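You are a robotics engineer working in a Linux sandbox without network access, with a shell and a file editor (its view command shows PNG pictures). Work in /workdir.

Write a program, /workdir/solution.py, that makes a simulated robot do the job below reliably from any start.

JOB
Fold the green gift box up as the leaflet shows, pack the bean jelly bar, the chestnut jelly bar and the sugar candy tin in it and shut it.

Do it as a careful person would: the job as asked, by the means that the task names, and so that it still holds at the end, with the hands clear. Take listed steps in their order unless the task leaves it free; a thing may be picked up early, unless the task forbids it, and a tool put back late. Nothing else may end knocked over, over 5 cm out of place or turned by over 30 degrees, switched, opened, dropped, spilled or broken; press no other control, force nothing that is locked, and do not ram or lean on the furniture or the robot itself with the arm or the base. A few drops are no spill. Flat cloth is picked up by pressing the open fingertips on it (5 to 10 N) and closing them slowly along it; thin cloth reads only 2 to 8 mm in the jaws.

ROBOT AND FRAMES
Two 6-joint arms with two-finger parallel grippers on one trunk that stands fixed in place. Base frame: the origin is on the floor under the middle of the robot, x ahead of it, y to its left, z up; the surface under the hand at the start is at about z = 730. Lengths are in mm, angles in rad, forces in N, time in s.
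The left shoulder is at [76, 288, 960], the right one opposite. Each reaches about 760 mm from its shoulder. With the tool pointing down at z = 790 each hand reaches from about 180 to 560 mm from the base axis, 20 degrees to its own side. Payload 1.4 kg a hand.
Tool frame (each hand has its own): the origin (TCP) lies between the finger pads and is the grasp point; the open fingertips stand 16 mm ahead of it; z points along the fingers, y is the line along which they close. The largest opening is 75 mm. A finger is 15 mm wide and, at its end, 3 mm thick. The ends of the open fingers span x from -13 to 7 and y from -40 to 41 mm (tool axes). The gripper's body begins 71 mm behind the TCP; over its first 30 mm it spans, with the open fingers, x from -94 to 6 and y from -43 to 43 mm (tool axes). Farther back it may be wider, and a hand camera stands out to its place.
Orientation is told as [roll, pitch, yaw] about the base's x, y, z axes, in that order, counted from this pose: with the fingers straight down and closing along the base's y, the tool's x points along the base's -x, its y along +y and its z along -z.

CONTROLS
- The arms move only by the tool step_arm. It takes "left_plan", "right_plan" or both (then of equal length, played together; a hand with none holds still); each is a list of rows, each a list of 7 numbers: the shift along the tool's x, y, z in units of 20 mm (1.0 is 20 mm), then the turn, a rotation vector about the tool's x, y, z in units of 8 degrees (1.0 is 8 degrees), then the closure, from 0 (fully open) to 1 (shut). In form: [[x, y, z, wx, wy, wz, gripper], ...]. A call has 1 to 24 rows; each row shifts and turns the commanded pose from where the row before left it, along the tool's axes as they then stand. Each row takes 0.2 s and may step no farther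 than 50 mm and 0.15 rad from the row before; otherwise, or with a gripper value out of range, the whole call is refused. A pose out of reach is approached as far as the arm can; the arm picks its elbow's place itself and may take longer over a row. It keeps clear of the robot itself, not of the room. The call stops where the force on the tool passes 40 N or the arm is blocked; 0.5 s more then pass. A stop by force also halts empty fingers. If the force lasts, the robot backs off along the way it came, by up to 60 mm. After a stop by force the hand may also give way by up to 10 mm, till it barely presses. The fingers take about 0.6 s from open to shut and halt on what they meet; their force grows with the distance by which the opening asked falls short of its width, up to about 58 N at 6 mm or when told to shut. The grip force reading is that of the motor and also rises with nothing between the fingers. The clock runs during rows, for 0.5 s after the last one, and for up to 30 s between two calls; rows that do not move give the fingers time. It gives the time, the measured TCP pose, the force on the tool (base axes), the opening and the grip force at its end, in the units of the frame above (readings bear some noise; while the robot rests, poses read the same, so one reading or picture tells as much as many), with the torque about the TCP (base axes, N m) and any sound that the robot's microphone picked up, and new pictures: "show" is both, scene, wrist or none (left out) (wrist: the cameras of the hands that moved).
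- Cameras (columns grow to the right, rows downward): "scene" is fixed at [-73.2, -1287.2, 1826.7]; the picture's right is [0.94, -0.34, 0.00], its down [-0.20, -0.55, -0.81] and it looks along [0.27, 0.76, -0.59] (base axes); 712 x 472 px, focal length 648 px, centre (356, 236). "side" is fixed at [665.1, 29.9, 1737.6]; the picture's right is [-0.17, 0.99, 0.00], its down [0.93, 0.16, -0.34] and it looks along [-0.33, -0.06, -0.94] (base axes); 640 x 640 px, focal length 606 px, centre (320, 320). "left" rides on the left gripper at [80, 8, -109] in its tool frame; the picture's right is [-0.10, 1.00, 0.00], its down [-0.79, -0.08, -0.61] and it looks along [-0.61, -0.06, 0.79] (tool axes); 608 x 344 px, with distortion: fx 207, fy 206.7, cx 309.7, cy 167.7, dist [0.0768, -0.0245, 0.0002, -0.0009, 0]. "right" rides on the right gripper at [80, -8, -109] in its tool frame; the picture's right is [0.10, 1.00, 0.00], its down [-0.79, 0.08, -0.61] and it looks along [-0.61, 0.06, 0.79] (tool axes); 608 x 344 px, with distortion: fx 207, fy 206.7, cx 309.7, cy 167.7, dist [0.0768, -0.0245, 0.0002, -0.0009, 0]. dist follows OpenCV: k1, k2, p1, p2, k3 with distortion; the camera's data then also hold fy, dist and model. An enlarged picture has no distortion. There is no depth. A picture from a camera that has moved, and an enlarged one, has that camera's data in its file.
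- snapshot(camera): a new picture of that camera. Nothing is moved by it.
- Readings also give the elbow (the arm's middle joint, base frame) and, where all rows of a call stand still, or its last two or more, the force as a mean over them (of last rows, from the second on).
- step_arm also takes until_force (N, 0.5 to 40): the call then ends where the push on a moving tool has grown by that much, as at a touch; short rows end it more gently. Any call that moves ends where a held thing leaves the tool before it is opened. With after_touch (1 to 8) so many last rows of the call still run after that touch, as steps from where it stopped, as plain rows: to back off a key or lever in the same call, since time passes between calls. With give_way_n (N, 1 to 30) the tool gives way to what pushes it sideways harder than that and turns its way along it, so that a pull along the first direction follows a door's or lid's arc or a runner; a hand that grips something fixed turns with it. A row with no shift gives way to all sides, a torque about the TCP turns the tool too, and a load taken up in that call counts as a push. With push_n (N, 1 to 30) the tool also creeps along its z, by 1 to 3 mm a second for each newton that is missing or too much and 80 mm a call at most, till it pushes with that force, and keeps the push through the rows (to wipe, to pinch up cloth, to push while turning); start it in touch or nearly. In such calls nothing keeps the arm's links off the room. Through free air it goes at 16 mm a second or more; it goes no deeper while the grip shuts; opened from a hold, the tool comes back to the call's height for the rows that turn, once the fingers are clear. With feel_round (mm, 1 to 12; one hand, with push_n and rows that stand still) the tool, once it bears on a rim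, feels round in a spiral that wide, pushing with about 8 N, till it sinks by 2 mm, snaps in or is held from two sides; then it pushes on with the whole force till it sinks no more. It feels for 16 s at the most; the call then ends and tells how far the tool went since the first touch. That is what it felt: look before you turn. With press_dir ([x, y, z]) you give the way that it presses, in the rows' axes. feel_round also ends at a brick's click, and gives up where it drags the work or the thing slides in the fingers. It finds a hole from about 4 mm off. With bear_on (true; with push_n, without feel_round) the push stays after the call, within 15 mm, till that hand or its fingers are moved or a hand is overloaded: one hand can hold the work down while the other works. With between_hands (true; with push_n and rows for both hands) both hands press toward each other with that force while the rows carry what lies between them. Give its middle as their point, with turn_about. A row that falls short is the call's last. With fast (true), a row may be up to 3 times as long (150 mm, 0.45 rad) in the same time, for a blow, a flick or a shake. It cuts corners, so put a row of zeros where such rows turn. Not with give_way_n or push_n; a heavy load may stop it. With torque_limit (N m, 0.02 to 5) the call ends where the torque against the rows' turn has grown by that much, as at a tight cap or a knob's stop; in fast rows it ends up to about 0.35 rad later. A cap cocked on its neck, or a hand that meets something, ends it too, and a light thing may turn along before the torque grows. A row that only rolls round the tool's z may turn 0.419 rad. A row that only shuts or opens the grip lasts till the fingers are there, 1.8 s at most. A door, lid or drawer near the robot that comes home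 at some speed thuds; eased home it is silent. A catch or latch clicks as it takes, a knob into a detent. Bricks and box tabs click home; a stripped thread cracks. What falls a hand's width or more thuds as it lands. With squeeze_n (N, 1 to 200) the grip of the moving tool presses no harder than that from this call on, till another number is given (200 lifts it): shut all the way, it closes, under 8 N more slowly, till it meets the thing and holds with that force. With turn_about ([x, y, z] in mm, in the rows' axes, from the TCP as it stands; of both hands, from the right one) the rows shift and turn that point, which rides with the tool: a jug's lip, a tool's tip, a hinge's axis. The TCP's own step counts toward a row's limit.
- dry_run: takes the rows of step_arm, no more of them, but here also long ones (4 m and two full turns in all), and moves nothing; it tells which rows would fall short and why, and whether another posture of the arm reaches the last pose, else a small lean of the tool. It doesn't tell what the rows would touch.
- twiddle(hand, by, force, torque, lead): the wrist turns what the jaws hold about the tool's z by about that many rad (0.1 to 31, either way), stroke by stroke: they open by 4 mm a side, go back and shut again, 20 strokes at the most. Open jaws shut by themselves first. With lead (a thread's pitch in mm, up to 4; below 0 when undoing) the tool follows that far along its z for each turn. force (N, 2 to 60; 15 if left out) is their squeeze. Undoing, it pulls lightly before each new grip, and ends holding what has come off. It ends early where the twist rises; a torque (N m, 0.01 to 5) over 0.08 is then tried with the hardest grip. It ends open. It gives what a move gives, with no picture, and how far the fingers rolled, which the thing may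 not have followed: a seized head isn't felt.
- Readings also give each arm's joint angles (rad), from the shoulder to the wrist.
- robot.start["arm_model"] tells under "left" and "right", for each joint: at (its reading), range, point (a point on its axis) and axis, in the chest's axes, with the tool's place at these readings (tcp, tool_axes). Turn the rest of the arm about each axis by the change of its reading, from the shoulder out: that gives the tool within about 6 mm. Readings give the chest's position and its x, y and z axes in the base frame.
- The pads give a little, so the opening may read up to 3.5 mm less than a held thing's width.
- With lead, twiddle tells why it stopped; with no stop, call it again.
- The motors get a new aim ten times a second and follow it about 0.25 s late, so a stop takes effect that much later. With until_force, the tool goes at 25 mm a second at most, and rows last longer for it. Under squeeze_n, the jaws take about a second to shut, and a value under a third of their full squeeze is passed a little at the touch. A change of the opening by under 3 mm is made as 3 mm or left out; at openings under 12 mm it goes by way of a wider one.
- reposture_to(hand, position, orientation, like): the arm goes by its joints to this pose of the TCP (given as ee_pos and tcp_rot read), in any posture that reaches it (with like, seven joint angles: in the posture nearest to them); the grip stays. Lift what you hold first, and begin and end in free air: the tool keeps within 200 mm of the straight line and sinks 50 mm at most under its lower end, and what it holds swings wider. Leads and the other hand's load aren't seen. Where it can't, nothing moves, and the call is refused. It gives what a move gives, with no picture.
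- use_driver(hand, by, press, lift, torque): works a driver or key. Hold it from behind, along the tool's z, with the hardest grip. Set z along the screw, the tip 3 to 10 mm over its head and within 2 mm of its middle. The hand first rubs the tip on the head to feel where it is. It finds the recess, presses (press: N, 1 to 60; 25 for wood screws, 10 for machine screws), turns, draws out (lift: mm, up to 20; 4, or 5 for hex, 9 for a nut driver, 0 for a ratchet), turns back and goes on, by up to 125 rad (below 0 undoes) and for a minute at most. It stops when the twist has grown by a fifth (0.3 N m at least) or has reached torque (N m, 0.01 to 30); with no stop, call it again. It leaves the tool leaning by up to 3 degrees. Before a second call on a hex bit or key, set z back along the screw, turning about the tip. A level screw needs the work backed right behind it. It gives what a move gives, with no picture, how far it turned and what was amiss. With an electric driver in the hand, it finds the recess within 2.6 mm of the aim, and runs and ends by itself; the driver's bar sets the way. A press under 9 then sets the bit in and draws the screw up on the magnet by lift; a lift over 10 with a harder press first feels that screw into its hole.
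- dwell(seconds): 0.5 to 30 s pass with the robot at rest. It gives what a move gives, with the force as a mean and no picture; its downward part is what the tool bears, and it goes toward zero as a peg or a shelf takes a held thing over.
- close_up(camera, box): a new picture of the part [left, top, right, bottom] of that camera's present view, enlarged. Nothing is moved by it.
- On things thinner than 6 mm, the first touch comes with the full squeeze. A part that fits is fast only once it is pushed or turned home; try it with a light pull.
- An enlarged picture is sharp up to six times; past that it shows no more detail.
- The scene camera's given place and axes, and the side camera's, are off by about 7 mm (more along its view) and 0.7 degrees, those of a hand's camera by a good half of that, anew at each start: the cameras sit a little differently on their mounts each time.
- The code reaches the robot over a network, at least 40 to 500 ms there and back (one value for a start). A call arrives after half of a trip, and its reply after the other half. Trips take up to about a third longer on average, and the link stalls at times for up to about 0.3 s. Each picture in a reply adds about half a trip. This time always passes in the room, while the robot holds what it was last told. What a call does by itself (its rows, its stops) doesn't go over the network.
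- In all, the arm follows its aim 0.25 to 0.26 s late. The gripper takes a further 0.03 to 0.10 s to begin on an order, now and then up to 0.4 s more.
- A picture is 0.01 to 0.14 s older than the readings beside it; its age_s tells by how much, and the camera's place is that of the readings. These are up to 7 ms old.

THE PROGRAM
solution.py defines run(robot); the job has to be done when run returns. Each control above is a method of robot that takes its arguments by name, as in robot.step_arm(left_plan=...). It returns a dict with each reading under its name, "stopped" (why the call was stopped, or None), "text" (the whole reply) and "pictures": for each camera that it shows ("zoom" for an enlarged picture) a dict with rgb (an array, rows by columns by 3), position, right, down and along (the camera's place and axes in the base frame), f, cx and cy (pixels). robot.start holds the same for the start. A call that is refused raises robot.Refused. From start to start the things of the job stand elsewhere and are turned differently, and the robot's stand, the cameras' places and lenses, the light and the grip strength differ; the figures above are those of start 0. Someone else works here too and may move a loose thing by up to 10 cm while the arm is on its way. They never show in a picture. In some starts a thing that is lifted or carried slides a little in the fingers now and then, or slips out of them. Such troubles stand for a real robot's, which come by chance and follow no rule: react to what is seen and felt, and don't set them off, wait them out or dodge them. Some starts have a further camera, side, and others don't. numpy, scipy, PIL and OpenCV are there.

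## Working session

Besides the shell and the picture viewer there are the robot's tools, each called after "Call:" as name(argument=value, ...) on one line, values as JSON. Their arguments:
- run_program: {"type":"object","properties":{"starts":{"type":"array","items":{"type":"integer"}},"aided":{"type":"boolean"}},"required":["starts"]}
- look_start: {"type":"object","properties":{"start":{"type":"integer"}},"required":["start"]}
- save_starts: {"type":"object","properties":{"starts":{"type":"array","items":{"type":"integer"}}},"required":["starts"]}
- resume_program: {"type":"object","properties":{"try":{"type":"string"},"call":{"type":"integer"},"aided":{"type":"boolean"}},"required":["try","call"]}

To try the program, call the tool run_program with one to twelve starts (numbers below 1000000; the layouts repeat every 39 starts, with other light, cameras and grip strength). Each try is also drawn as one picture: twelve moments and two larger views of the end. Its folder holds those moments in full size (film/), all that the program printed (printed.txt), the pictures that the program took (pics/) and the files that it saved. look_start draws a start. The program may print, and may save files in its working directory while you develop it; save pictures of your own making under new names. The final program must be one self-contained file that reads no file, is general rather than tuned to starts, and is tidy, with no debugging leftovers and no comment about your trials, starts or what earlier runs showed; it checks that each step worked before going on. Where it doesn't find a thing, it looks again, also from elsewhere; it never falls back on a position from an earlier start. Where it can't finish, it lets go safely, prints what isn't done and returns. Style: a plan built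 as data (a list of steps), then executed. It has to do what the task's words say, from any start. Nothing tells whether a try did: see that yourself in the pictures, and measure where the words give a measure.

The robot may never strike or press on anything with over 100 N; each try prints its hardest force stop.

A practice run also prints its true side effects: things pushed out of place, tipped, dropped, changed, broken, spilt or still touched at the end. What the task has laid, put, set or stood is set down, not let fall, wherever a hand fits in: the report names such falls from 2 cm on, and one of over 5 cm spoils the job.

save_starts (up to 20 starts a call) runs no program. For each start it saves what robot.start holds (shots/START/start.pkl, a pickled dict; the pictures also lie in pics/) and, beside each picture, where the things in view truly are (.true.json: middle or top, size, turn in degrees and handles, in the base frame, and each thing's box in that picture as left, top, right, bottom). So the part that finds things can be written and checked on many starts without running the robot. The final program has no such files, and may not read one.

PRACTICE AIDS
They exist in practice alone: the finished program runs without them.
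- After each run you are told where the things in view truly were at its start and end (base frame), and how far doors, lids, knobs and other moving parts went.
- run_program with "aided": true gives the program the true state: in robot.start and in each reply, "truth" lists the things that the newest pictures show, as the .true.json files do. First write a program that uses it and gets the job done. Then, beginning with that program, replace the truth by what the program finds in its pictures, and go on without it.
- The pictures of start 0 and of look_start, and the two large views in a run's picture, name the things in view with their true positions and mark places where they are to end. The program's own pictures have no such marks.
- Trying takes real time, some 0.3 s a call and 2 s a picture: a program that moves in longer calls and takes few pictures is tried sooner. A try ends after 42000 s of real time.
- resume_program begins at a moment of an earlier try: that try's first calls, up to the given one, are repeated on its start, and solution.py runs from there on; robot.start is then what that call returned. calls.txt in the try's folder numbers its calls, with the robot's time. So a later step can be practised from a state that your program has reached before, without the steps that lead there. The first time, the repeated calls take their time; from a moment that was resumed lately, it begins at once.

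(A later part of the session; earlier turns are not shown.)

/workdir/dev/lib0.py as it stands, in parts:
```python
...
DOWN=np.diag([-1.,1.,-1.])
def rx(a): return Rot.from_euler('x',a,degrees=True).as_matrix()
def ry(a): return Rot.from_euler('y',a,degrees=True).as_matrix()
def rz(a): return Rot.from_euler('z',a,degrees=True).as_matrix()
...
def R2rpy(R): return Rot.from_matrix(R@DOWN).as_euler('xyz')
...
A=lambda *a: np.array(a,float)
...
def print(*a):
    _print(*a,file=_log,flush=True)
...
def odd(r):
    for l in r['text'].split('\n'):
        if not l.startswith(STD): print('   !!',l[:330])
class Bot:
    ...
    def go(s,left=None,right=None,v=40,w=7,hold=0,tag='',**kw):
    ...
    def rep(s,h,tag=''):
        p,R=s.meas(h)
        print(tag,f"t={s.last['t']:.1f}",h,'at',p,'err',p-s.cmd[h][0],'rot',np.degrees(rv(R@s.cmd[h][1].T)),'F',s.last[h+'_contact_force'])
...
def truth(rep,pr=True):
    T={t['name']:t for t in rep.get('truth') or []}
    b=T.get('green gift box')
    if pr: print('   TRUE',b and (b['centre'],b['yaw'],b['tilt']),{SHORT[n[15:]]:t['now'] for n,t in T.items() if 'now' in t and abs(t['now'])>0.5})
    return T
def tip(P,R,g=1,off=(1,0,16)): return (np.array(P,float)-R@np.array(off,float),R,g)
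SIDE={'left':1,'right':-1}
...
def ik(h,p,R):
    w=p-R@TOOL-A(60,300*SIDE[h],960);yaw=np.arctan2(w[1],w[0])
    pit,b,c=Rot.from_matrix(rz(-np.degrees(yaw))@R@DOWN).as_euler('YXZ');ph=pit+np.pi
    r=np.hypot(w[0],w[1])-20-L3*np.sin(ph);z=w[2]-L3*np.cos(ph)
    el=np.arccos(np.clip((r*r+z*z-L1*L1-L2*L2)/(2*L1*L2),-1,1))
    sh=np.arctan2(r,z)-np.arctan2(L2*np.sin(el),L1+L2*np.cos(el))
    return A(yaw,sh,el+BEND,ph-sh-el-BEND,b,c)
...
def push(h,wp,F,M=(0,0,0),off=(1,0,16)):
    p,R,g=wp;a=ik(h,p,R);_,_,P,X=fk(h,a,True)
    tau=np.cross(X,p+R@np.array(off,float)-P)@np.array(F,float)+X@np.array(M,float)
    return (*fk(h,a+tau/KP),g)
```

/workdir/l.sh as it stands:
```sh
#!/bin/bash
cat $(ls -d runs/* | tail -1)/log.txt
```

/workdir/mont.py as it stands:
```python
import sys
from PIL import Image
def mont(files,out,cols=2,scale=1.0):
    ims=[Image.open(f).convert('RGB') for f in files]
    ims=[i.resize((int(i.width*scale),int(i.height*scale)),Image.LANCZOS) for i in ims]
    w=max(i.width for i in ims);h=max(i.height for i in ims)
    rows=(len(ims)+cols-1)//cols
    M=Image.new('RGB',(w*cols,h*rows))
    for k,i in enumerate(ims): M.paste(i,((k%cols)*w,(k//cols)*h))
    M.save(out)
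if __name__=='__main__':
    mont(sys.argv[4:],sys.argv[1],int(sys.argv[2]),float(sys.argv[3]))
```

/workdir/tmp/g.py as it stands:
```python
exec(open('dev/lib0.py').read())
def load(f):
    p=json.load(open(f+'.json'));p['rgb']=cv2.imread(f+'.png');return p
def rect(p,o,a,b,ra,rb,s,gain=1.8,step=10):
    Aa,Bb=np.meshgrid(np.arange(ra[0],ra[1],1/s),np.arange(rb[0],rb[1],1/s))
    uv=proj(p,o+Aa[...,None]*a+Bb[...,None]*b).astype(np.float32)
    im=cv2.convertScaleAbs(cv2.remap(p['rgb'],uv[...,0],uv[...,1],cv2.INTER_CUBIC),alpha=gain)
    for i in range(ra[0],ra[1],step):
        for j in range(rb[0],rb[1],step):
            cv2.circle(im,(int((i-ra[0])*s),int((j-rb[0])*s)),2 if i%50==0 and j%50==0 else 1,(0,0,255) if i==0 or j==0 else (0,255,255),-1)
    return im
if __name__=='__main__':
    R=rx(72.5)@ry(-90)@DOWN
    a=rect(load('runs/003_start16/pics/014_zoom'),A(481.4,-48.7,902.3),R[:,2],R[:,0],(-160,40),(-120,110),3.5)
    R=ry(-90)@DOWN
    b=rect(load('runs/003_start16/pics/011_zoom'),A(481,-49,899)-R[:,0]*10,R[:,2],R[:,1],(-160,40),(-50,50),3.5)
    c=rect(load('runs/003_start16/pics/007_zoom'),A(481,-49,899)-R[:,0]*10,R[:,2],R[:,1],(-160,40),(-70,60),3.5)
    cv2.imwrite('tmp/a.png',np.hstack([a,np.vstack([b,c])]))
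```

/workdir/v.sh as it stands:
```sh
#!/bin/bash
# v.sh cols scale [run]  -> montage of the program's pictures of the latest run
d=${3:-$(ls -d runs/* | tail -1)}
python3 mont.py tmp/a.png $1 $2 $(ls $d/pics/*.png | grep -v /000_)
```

```bash
cd /workdir; cat > dev/e3.py <<'E'
def run(robot):
    b=Bot(robot);b.rep=lambda *a:0
    B=rz(11);o=A(393,40,730)
    W=lambda u,v,z:o+B@A(u,v,z)
    RL=B@rx(-40)@DOWN
    b.cmd['left']=push('left',tip(W(0,0,3),RL),B@A(0,-2,-16))[:2]
    look=lambda:truth(robot.close_up(camera='right',box=[110,20,490,235]))['green gift box right side']['now']
    g=1;RR=B@rx(25)@DOWN
    tp=lambda v,z,fv=0,fz=0:push('right',tip(W(0,v,z),RR,g,(1,-37.5*(1-g),16)),B@A(0,fv,fz),off=(1,-37.5*(1-g),16))
    b.go(right=tp(-140,20))
    for v,z,fv,fz in((-135,0,0,-2),(-112,0,2,-2),(-108,18,4,3),(-90,26,4,1),(-130,25,0,0),(-72,26,4,0),(-130,25,0,0)):
        b.go(right=tp(v,z,fv,fz),v=8);Bot.rep(b,'right');look()
    b.go(left=[tip(W(0,0,3),RL),tip(W(0,100,120),B@DOWN)],v=20)
    for a in(20,40,60):
        def pin(a,g,r=10):
            R=B@rx(-a)@DOWN
            return tip(W(0,-81.5,1.5)-R[:,2]*r,R,g)
        b.go(right=[pin(0,0.3,70),pin(0,0.3)],v=20)
        b.go(right=pin(0,1),squeeze_n=25);look()
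        b.go(right=[pin(x,1) for x in range(5,a+1,5)]);Bot.rep(b,'right',a);print(b.last['right_moment'],b.last['right_grip_width']);look()
        b.go(right=[pin(a,0.3),pin(0,0.3,70)],v=20);look()
    robot.dwell(seconds=10);look()
    robot.dwell(seconds=30);look()
E
cat dev/lib0.py dev/e3.py > solution.py
```

```text
(no output)
```

Call:
resume_program(try="013_start17", call=43, aided=true)

```text
start 17: the program ran to its end; ended at 160 s after 41 calls; force stops 0; side effects: none; picture: runs/014_start17/film.png
truly, at the start (base frame, mm): green gift box middle [393.0, 41.0, 731.0], turned -78.0 degrees; bean jelly bar middle [400.0, 340.0, 739.0], turned -83.0 degrees; green gift box inside top [394.0, 41.0, 733.0], turned -78.0 degrees; chestnut jelly bar middle [511.0, 240.0, 739.0], turned -125.0 degrees; sugar candy tin middle [324.0, -154.0, 739.0], turned -108.0 degrees; green gift box inner wall middle [268.0, 15.0, 731.0], turned to -0.0 degrees (shut 90.0, open 0.0); green gift box wall top middle [291.0, 20.0, 731.0], turned to -0.0 degrees (shut 90.0, open 0.0); green gift box front wall middle [315.0, 25.0, 731.0], turned to -0.0 degrees (shut 90.0, open 0.0); green gift box right front ear middle [333.0, -75.0, 731.0], turned to -0.0 degrees (shut 90.0, open 0.0); green gift box left side middle [372.0, 141.0, 731.0], turned to 0.0 degrees (shut 90.0, open 0.0); green gift box left back ear middle [450.0, 157.0, 731.0], turned to 0.0 degrees (shut 90.0, open 0.0); green gift box left front ear middle [293.0, 124.0, 731.0], turned to -0.0 degrees (shut 90.0, open 0.0); green gift box right side middle [413.0, -59.0, 731.0], turned to 0.0 degrees (shut 90.0, open 0.0); green gift box left lid wing middle [528.0, 162.0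, 731.0], turned to 0.0 degrees (shut 90.0, open 0.0); green gift box back wall middle [471.0, 57.0, 731.0], turned to -0.0 degrees (shut 90.0, open 0.0); green gift box right back ear middle [491.0, -43.0, 731.0], turned to 0.0 degrees (shut 90.0, open 0.0)
truly, at the end (base frame, mm): green gift box middle [395.0, 53.0, 732.0], turned -82.0 degrees; bean jelly bar middle [400.0, 340.0, 739.0], turned -83.0 degrees; green gift box inside top [396.0, 53.0, 733.0], turned -82.0 degrees; chestnut jelly bar middle [511.0, 240.0, 739.0], turned -125.0 degrees; sugar candy tin middle [324.0, -154.0, 739.0], turned -108.0 degrees; green gift box right side middle [407.0, -39.0, 749.0], turned to 55.9 degrees (shut 90.0, open 0.0); green gift box right back ear middle [485.0, -28.0, 748.0], turned to 0.0 degrees (shut 90.0, open 0.0); green gift box right front ear middle [326.0, -50.0, 748.0], turned to 0.0 degrees (shut 90.0, open 0.0); green gift box left side middle [381.0, 154.0, 732.0], turned to 0.0 degrees (shut 90.0, open 0.0); green gift box left front ear middle [300.0, 143.0, 732.0], turned to 0.0 degrees (shut 90.0, open 0.0); green gift box left back ear middle [460.0, 165.0, 732.0], turned to 0.0 degrees (shut 90.0, open 0.0); green gift box right lid wing middle [562.0, -17.0, 732.0], turned to 0.0 degrees (shut 90.0, open 0.0); green gift box back wall middle [474.0, 64.0, 732.0], turned to -0.0 degrees (shut 90.0, open 0.0); green gift box front wall middle [316.0, 43.0, 732.0], turned to 0.0 degrees (shut 90.0, open 0.0); green gift box wall top middle [292.0, 39.0, 732.0], turned to 0.0 degrees (shut 90.0, open 0.0); green gift box inner wall middle [269.0, 36.0, 732.0], turned to 0.0 degrees (shut 90.0, open 0.0)
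truly, parts that move: green gift box inner wall turns from 90 (shut) to 0 (open) degrees: -0 at the start, -0 to -0 on the way, 0 at the end; green gift box wall top turns from 90 (shut) to 0 (open) degrees: -0 at the start, -0 to -0 on the way, 0 at the end; green gift box front wall turns from 90 (shut) to 0 (open) degrees: -0 at the start, -0 to -0 on the way, 0 at the end; green gift box right front ear turns from 90 (shut) to 0 (open) degrees: -0 at the start, -0 to -0 on the way, 0 at the end; green gift box left side turns from 90 (shut) to 0 (open) degrees: 0 at the start, 0 to 0 on the way, 0 at the end; green gift box left back ear turns from 90 (shut) to 0 (open) degrees: 0 at the start, 0 to 0 on the way, 0 at the end; green gift box left front ear turns from 90 (shut) to 0 (open) degrees: -0 at the start, -0 to -0 on the way, 0 at the end; green gift box right side turns from 90 (shut) to 0 (open) degrees: 0 at the start, 0 to 108.9 on the way, 55.9 at the end
```

```bash
cd /workdir; ./l.sh; ./v.sh 6 0.4
```

```text
 t=66.1 right at [ 422.4 -101.4  744. ] err [2.8 0.8 5.4] rot [ 1.1 -0.3  0.1] F [0.3, -0.6, 1.4]
   TRUE ([393.0, 40.0, 731.0], -79.0, 0) {'RS': 13.8}
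 t=68.4 right at [416.2 -82.6 744.1] err [  2.6 -11.9   2.6] rot [-0.9 -0.  -0.1] F [-4.3, -4.7, 2.9]
   TRUE ([393.0, 40.0, 731.0], -79.0, 0) {'RS': 13.5}
 t=70.7 right at [414.  -68.8 768.2] err [ -0.2 -19.2 -10.7] rot [-3.8  0.  -0. ] F [-5.1, -4.3, -0.3]
   TRUE ([393.0, 40.0, 731.0], -79.0, 0) {'RS': 52.7}
 t=72.2 right at [410.9 -53.4 775.9] err [  1.1 -18.5  -4.9] rot [-2.9  0.  -0.3] F [0.1, -4.5, -0.6]
   TRUE ([393.0, 40.0, 731.0], -79.0, 0) {'RS': 78.1}
 t=74.9 right at [420.5 -93.4 771.1] err [0.4 0.7 1.6] rot [0.7 0.1 0.4] F [-3.7, -0.7, 0.4]
   TRUE ([393.0, 40.0, 731.0], -79.0, 0) {'RS': 38.7}
 t=78.0 right at [406.8 -18.8 782.7] err [ 0.9 -0.2  4.9] rot [ 0.5 -0.3  0.6] F [-0.3, -0.9, -0.8]
   TRUE ([393.0, 40.0, 731.0], -79.0, 0) {'RS': 38.7}
 t=81.1 right at [419.3 -92.7 770.5] err [-0.8  1.4  1. ] rot [0.7 0.3 0.6] F [-0.7, 0.2, -0.2]
   TRUE ([393.0, 40.0, 731.0], -79.0, 0) {'RS': 38.7}
   TRUE ([392.0, 41.0, 732.0], -79.0, 0) {'RS': 29.2}
20 t=92.2 right at [408.4 -30.9 761. ] err [0.6 0.2 5.1] rot [0.9 0.2 0.3] F [-3.1, -3.0, 1.0]
[0.02, 0.02, -0.01] 0.0
   TRUE ([392.0, 41.0, 732.0], -79.0, 0) {'RS': 29.2}
   TRUE ([392.0, 41.0, 732.0], -79.0, 0) {'RS': 29.2}
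   TRUE ([392.0, 41.0, 732.0], -79.0, 0) {'RS': 29.2}
   !! right hand out of reach, approached as far as the arm can: row 6 (row 6: the arm would meet the other arm; short by 2.0 mm and 0.07 rad)
40 t=102.8 right at [408.5 -27.8 760.7] err [ 2.2 -4.4  9.3] rot [14.5  2.7  0.3] F [-4.7, -5.1, 2.6]
[0.01, 0.01, 0.01] 0.0
   TRUE ([392.0, 41.0, 732.0], -79.0, 0) {'RS': 29.2}
   TRUE ([391.0, 47.0, 732.0], -80.0, 0) {'RS': 29.3}
   TRUE ([392.0, 63.0, 731.0], -81.0, 0) {'RS': 67.8}
   !! right hand out of reach, approached as far as the arm can: row 9 (row 9: the arm would meet the other arm; short by 3.0 mm and 0.087 rad)
60 t=113.7 right at [407.6 -16.6 780. ] err [ 2.4  1.1 35.5] rot [37.4  6.1  1. ] F [-3.1, -1.8, 7.9]
[0.2, -0.07, 0.03] 2.3
   TRUE ([395.0, 50.0, 731.0], -82.0, 0) {'RS': 108.9}
   TRUE ([395.0, 53.0, 732.0], -82.0, 0) {'RS': 55.9}
   TRUE ([395.0, 53.0, 732.0], -82.0, 0) {'RS': 55.9}
   TRUE ([395.0, 53.0, 732.0], -82.0, 0) {'RS': 55.9}
```

View /workdir/tmp/a.png

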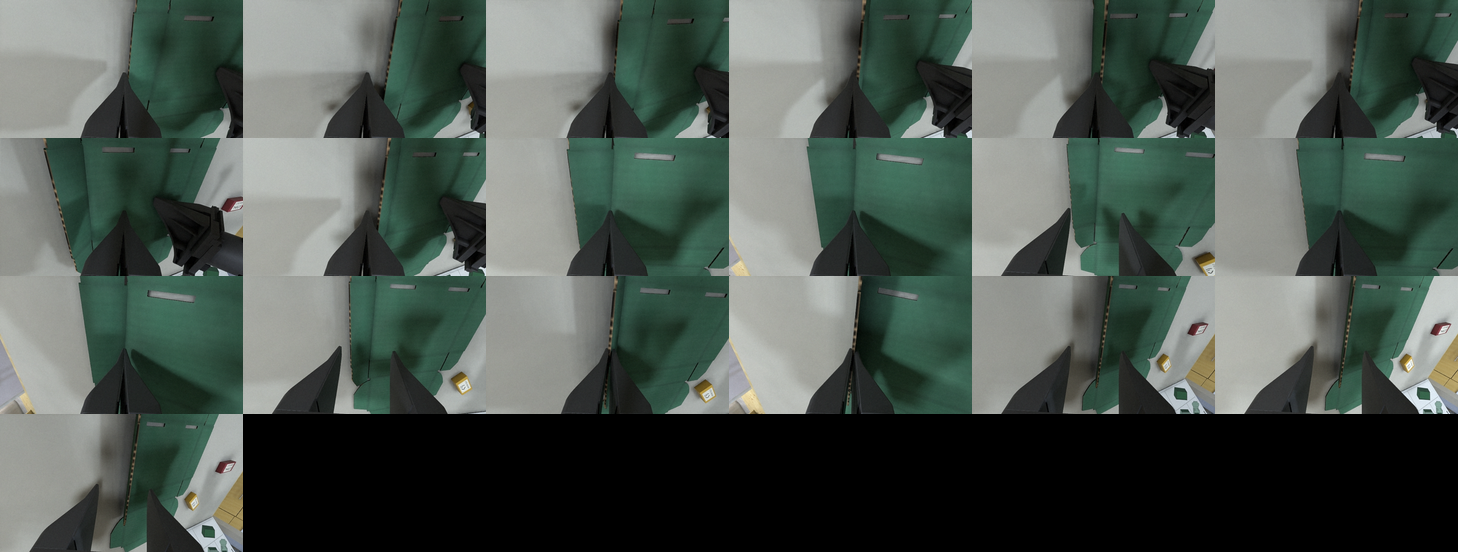

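```bash
cd /workdir
cat >> dev/lib0.py <<'E'
def jump(b,h,wp):
    b.last=b.r.reposture_to(hand=h,position=[float(x) for x in wp[0]],orientation=[float(x) for x in R2rpy(wp[1])]);b.cmd[h]=wp[:2];odd(b.last)
E
cat > dev/e3.py <<'E'
def run(robot):
    b=Bot(robot);b.rep=lambda *a:0
    B=rz(8);o=A(395,53,730)
    W=lambda u,v,z:o+B@A(u,v,z)
    RL=B@rx(-30)@DOWN
    look=lambda:truth(robot.close_up(camera='right',box=[110,20,490,235]))['green gift box right side']['now']
    g=1;RR=B@rx(15)@DOWN
    tp=lambda v,z,fv=0,fz=0:push('right',tip(W(0,v,z),RR,g,(1,-37.5*(1-g),16)),B@A(0,fv,fz),off=(1,-37.5*(1-g),16))
    jump(b,'right',tp(-140,90));Bot.rep(b,'right');jump(b,'left',tip(W(0,50,80),RL));Bot.rep(b,'left')
    b.go(left=[tip(W(0,50,0),RL),push('left',tip(W(0,50,3),RL),B@A(0,-1,-12))],v=15)
    for z,fz,hold in((24,0,0),(24,0,10),(24,0,0),(14,-3,0),(8,-6,0),(4,-12,0),(4,-12,10)):
        print('---',z,fz,hold)
        b.go(right=[tp(-135,70),tp(-130,22)],v=30)
        b.go(right=[tp(-95,22,3,0),tp(-70,24,3,-1),tp(-54,24,2,-2),tp(-52,z,0,fz-2)],v=10)
        if hold: robot.dwell(seconds=hold)
        Bot.rep(b,'right');look()
        b.go(right=[tp(-75,35),tp(-130,45)],v=15);look()
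    robot.dwell(seconds=30);look()
E
cat dev/lib0.py dev/e3.py > solution.py; tail -3 runs/014_start17/calls.txt
```

```text
82 128.8 s close_up
83 159.6 s dwell
84 159.8 s close_up
```

Call:
resume_program(try="014_start17", call=80, aided=true)

```text
start 17: the program ran to its end; ended at 232 s after 42 calls; force stops 0; side effects: sweets box is still touched; picture: runs/015_start17/film.png
truly, at the start (base frame, mm): green gift box middle [393.0, 41.0, 731.0], turned -78.0 degrees; bean jelly bar middle [400.0, 340.0, 739.0], turned -83.0 degrees; green gift box inside top [394.0, 41.0, 733.0], turned -78.0 degrees; chestnut jelly bar middle [511.0, 240.0, 739.0], turned -125.0 degrees; sugar candy tin middle [324.0, -154.0, 739.0], turned -108.0 degrees; green gift box inner wall middle [268.0, 15.0, 731.0], turned to -0.0 degrees (shut 90.0, open 0.0); green gift box wall top middle [291.0, 20.0, 731.0], turned to -0.0 degrees (shut 90.0, open 0.0); green gift box front wall middle [315.0, 25.0, 731.0], turned to -0.0 degrees (shut 90.0, open 0.0); green gift box right front ear middle [333.0, -75.0, 731.0], turned to -0.0 degrees (shut 90.0, open 0.0); green gift box left side middle [372.0, 141.0, 731.0], turned to 0.0 degrees (shut 90.0, open 0.0); green gift box left back ear middle [450.0, 157.0, 731.0], turned to 0.0 degrees (shut 90.0, open 0.0); green gift box left front ear middle [293.0, 124.0, 731.0], turned to -0.0 degrees (shut 90.0, open 0.0); green gift box right side middle [413.0, -59.0, 731.0], turned to 0.0 degrees (shut 90.0, open 0.0); green gift box left lid wing middle [528.0, 162.0, 731.0], turned to 0.0 degrees (shut 90.0, open 0.0); green gift box back wall middle [471.0, 57.0, 731.0], turned to -0.0 degrees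 (shut 90.0, open 0.0); green gift box right back ear middle [491.0, -43.0, 731.0], turned to 0.0 degrees (shut 90.0, open 0.0)
truly, at the end (base frame, mm): green gift box middle [394.0, 54.0, 731.0], turned -82.0 degrees; bean jelly bar middle [400.0, 340.0, 739.0], turned -83.0 degrees; green gift box inside top [396.0, 54.0, 733.0], turned -82.0 degrees; chestnut jelly bar middle [511.0, 240.0, 739.0], turned -125.0 degrees; sugar candy tin middle [324.0, -154.0, 739.0], turned -108.0 degrees; green gift box left side middle [380.0, 155.0, 732.0], turned to 0.0 degrees (shut 90.0, open 0.0); green gift box right side middle [404.0, -26.0, 752.0], turned to 94.2 degrees (shut 90.0, open 0.0); green gift box left back ear middle [459.0, 165.0, 732.0], turned to 0.0 degrees (shut 90.0, open 0.0); green gift box right back ear middle [479.0, -31.0, 753.0], turned to -40.0 degrees (shut 90.0, open 0.0); green gift box right front ear middle [332.0, -52.0, 753.0], turned to -39.9 degrees (shut 90.0, open 0.0); green gift box left front ear middle [300.0, 144.0, 732.0], turned to 0.0 degrees (shut 90.0, open 0.0); green gift box back wall middle [473.0, 64.0, 731.0], turned to 0.0 degrees (shut 90.0, open 0.0); green gift box front wall middle [315.0, 43.0, 732.0], turned to 0.0 degrees (shut 90.0, open 0.0); green gift box wall top middle [291.0, 40.0, 732.0], turned to -0.0 degrees (shut 90.0, open 0.0); green gift box inner wall middle [268.0, 37.0, 732.0], turned to -0.0 degrees (shut 90.0, open 0.0); green gift box left lid wing middle [537.0, 166.0, 732.0], turned to 0.0 degrees (shut 90.0, open 0.0)
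truly, parts that move: green gift box inner wall turns from 90 (shut) to 0 (open) degrees: -0 at the start, -0 to -0 on the way, -0 at the end; green gift box wall top turns from 90 (shut) to 0 (open) degrees: -0 at the start, -0 to -0 on the way, -0 at the end; green gift box front wall turns from 90 (shut) to 0 (open) degrees: -0 at the start, -0 to -0 on the way, 0 at the end; green gift box right front ear turns from 90 (shut) to 0 (open) degrees: -0 at the start, -73.8 to -0 on the way, -39.9 at the end; green gift box left side turns from 90 (shut) to 0 (open) degrees: 0 at the start, 0 to 0 on the way, 0 at the end; green gift box left back ear turns from 90 (shut) to 0 (open) degrees: 0 at the start, 0 to 0 on the way, 0 at the end; green gift box left front ear turns from 90 (shut) to 0 (open) degrees: -0 at the start, -0 to -0 on the way, 0 at the end; green gift box right side turns from 90 (shut) to 0 (open) degrees: 0 at the start, 0 to 159.1 on the way, 94.2 at the end
```

```bash
cd /workdir; ./l.sh
```

```text
 t=118.9 right at [415.2 -90.3 833.5] err [-0.9 -0.7 -2. ] rot [0.3 0.3 0.3] F [-0.9, -0.9, -1.1]
 t=120.0 left at [390.  110.1 824. ] err [ 2.1 -0.5  0.1] rot [-0.3 -0.3 -0. ] F [-0.5, 0.4, -0.2]
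--- 24 0 0
 t=127.2 right at [407.4 -15.6 769.4] err [ 5.3 -9.6  6.5] rot [-1.2 -0.4 -0.4] F [3.3, -1.1, 2.1]
   TRUE ([395.0, 53.0, 731.0], -82.0, 0) {'RS': 125.3}
   TRUE ([395.0, 53.0, 731.0], -82.0, 0) {'RS': 65.4}
--- 24 0 10
 t=134.4 right at [407.1 -14.4 769.3] err [ 5.  -8.4  6.4] rot [-1.1 -0.6 -0.3] F [4.3, 0.4, 2.8]
   TRUE ([394.0, 53.0, 731.0], -82.0, 0) {'RS': 127.9}
   TRUE ([394.0, 53.0, 731.0], -82.0, 0) {'RS': 74.7}
--- 24 0 0
 t=152.5 right at [407.2 -13.9 768.6] err [ 5.1 -7.9  5.7] rot [-0.8 -0.5 -0.3] F [-1.0, -2.4, 0.3]
   TRUE ([394.0, 53.0, 731.0], -82.0, 0) {'RS': 129.4}
   TRUE ([394.0, 53.0, 731.0], -82.0, 0) {'RS': 75.4}
--- 14 -3 0
 t=160.0 right at [407.6 -11.1 766.3] err [ 8.4  0.5 23. ] rot [ 1.  -1.  -0.1] F [-0.8, -2.6, 6.8]
   TRUE ([394.0, 53.0, 731.0], -82.0, 0) {'RS': 135.5, 'RBE': -2.1, 'RFE': -2.2}
   TRUE ([394.0, 53.0, 731.0], -82.0, 0) {'RS': 78.0, 'RBE': -1.3, 'RFE': -1.2}
--- 8 -6 0
 t=168.2 right at [407.5 -10.  764.6] err [11.5  7.5 36.6] rot [ 3.1 -1.3 -0.3] F [-0.6, -3.1, 12.2]
   TRUE ([394.0, 53.0, 731.0], -82.0, 0) {'RS': 139.9, 'RBE': -11.0, 'RFE': -11.0}
   TRUE ([394.0, 53.0, 731.0], -82.0, 0) {'RS': 81.0, 'RBE': -0.8, 'RFE': -0.8}
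--- 4 -12 0
 t=177.1 right at [406.8 -10.4 761.3] err [17.7 19.1 55.3] rot [ 5.6 -1.9 -0.5] F [0.1, -1.3, 17.5]
   TRUE ([394.0, 54.0, 731.0], -82.0, 0) {'RS': 142.9, 'RBE': -17.9, 'RFE': -18.0}
   TRUE ([394.0, 54.0, 731.0], -82.0, 0) {'RS': 83.2, 'RBE': -6.4, 'RFE': -6.4}
--- 4 -12 10
 t=186.3 right at [406.9  -8.5 761.6] err [17.8 21.  55.6] rot [ 6.1 -1.9 -0.4] F [-1.6, -2.3, 17.0]
   TRUE ([394.0, 54.0, 731.0], -82.0, 0) {'RS': 159.1, 'RBE': -73.7, 'RFE': -73.8}
   TRUE ([394.0, 54.0, 731.0], -82.0, 0) {'RS': 94.2, 'RBE': -40.0, 'RFE': -39.9}
   TRUE ([394.0, 54.0, 731.0], -82.0, 0) {'RS': 94.2, 'RBE': -40.0, 'RFE': -39.9}
```

```bash
cd /workdir
cat > tmp/o.py <<'E'
exec(open('tmp/g.py').read().split("if __name__")[0])
p=load('runs/002_start0/pics/007_zoom')
def get(x,y,a,s=4.0,**k):
    B=rz(a);return rect(p,A(x,y,732.5),B[:,0],-B[:,1],(-160,250),(-130,130),s,**k)
from scipy.optimize import minimize
def G(im): 
    im=im.astype(float);return np.clip((im[...,1]-im[...,2])/(im[...,1]+im[...,2]+1)*5,0,1)
def cost(v):
    g=G(get(442,v[0],v[1],2,gain=1,step=1000));return np.abs(g[1:]-g[1:][::-1]).mean()
r=minimize(cost,[-143,3],method='Nelder-Mead',options=dict(initial_simplex=[[-143,3],[-140,3],[-143,4]]));print(r.x,r.fun)
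im=get(442,*r.x,gain=1.3);cv2.imwrite('tmp/a.png',im)
g=G(get(442,*r.x,gain=1,step=1000))
cs,_=cv2.findContours((cv2.GaussianBlur(g,(0,0),1)>0.5).astype(np.uint8),cv2.RETR_LIST,cv2.CHAIN_APPROX_NONE)
for c in cs:
    if len(c)>100: print([(round(x/4-160,1),round(130-y/4,1)) for x,y in cv2.approxPolyDP(c,2.6,True)[:,0].tolist()])
E
python3 tmp/o.py; rm -f log.txt
```

```text
[-143.1    3.4] 0.009293792652776117
[(-51.2, -26.2), (-48.8, -26.2), (-47.8, -28.0), (-47.8, -61.5), (-50.0, -63.8), (-52.2, -62.2), (-52.5, -54.8), (-53.5, -54.0), (-52.5, -53.5), (-52.2, -47.8), (-52.5, -33.8), (-53.5, -32.8), (-52.5, -32.5), (-53.0, -28.2)]
[(-49.2, 63.8), (-47.8, 61.8), (-48.0, 27.8), (-51.0, 26.8), (-52.2, 29.0), (-53.2, 41.2), (-52.5, 43.5), (-53.0, 61.8), (-51.8, 63.5)]
[(-143.8, 75.5), (-143.8, 64.0), (-146.8, 59.2), (-146.5, 29.5), (-143.8, 27.2), (-143.5, -24.0), (-143.8, -27.2), (-146.8, -30.5), (-146.8, -60.2), (-143.5, -63.5), (-143.5, -75.0), (-140.8, -76.0), (-99.5, -78.8), (-98.2, -82.8), (-96.8, -83.5), (-102.2, -85.5), (-104.2, -84.8), (-106.5, -86.5), (-106.5, -109.8), (-105.0, -111.5), (-87.5, -120.2), (-55.0, -120.5), (-53.8, -122.2), (-21.8, -122.8), (59.0, -122.2), (60.2, -120.5), (86.5, -120.8), (106.5, -110.2), (106.8, -85.2), (88.0, -84.8), (85.0, -85.8), (80.8, -84.5), (70.0, -85.8), (68.8, -84.8), (60.2, -85.0), (59.5, -83.0), (65.5, -81.5), (103.0, -81.8), (104.8, -77.8), (109.8, -78.2), (110.5, -82.8), (113.2, -87.5), (121.8, -96.5), (133.0, -103.8), (145.5, -110.0), (191.2, -110.0), (204.5, -78.2), (210.2, -78.0), (212.0, -76.2), (212.0, -72.5), (213.2, -71.5), (241.8, -61.5), (243.8, -60.0), (243.8, 59.8), (241.8, 61.5), (213.8, 71.2), (212.2, 72.8), (212.0, 76.8), (210.2, 78.2), (204.8, 78.5), (193.5, 106.0), (191.0, 110.0), (145.2, 110.0), (132.5, 103.5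), (122.5, 97.0), (114.2, 89.2), (110.8, 83.5), (109.8, 79.0), (104.8, 78.0), (103.5, 81.5), (64.0, 81.2), (59.5, 83.8), (60.2, 85.0), (62.0, 85.2), (104.0, 85.0), (106.2, 85.8), (106.2, 110.5), (87.2, 120.5), (60.2, 120.5), (59.2, 122.2), (56.8, 122.8), (-50.8, 122.8), (-53.5, 122.2), (-55.5, 120.5), (-87.0, 120.2), (-106.5, 110.2), (-106.5, 86.0), (-95.5, 84.2), (-98.8, 82.8), (-100.0, 79.0)]
```

View /workdir/tmp/a.png

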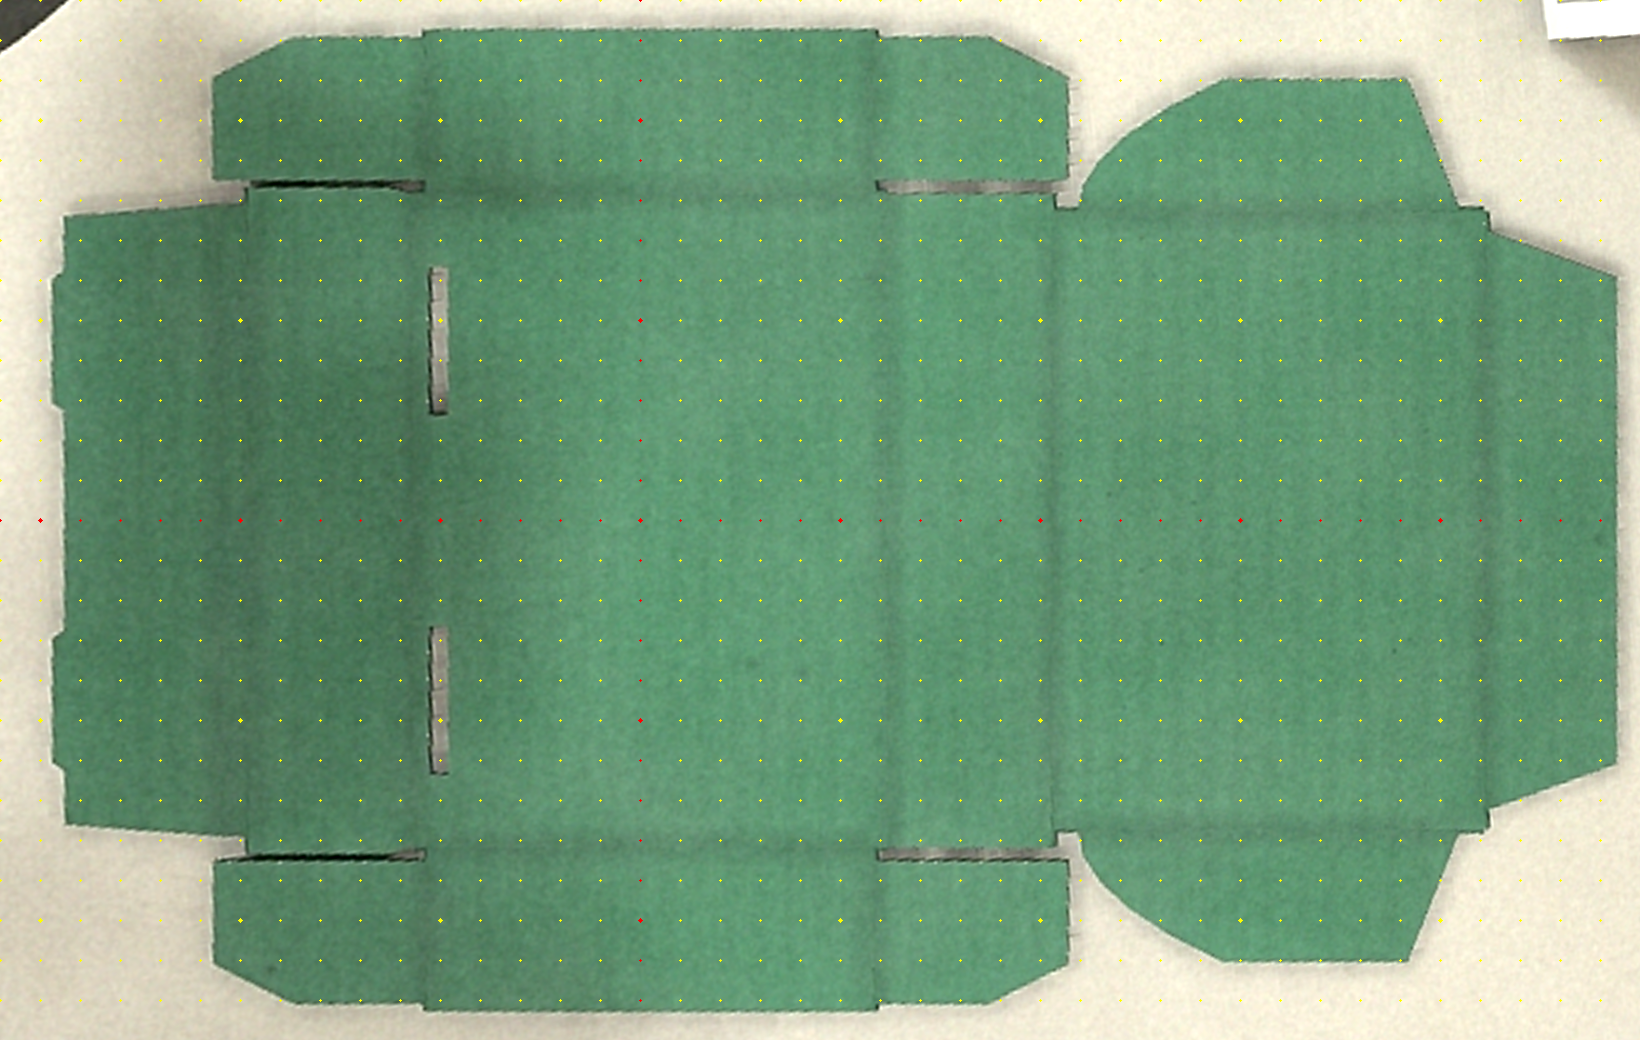

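```bash
cd /workdir; cat > dev/e4.py <<'E'
def run(robot):
    b=Bot(robot);b.rep=lambda *a:0
    T=truth(robot.start);bx=T['green gift box'];o=A(*bx['centre'][:2],730)
    park={h:(A(280,430*SIDE[h],1000),DOWN,0) for h in SIDE}
    b.go(left=park['left'],right=park['right'])
    rng=np.random.default_rng(1);data=[]
    for h in SIDE:
        n=0
        while n<22:
            R=rx(rng.uniform(-35,35))@ry(rng.uniform(-25,25))@rz(rng.uniform(-100,40)*SIDE[h])@DOWN
            p=o+A(rng.uniform(-80,80),rng.uniform(-110,110),rng.uniform(70,150))
            a=np.degrees(ik(h,p,R))
            if abs(a[3])>85 or abs(a[5])>112 or (p+R@A(80,0,-109))[0]<215: continue
            try: jump(b,h,(p,R))
            except robot.Refused as e: print(e);continue
            r=robot.snapshot(camera=h);n+=1
            data.append(dict(h=h,cmd=(p,R),rep={k:v for k,v in b.last.items() if k!='pictures'},pic=r['pictures'][h],truth=r.get('truth')))
        jump(b,h,(p+A(0,0,100),DOWN));jump(b,h,park[h])
    print(r.keys())
    pickle.dump(data,open('cal.pkl','wb'))
E
cat dev/lib0.py dev/e4.py > solution.py
```

```text
(no output)
```

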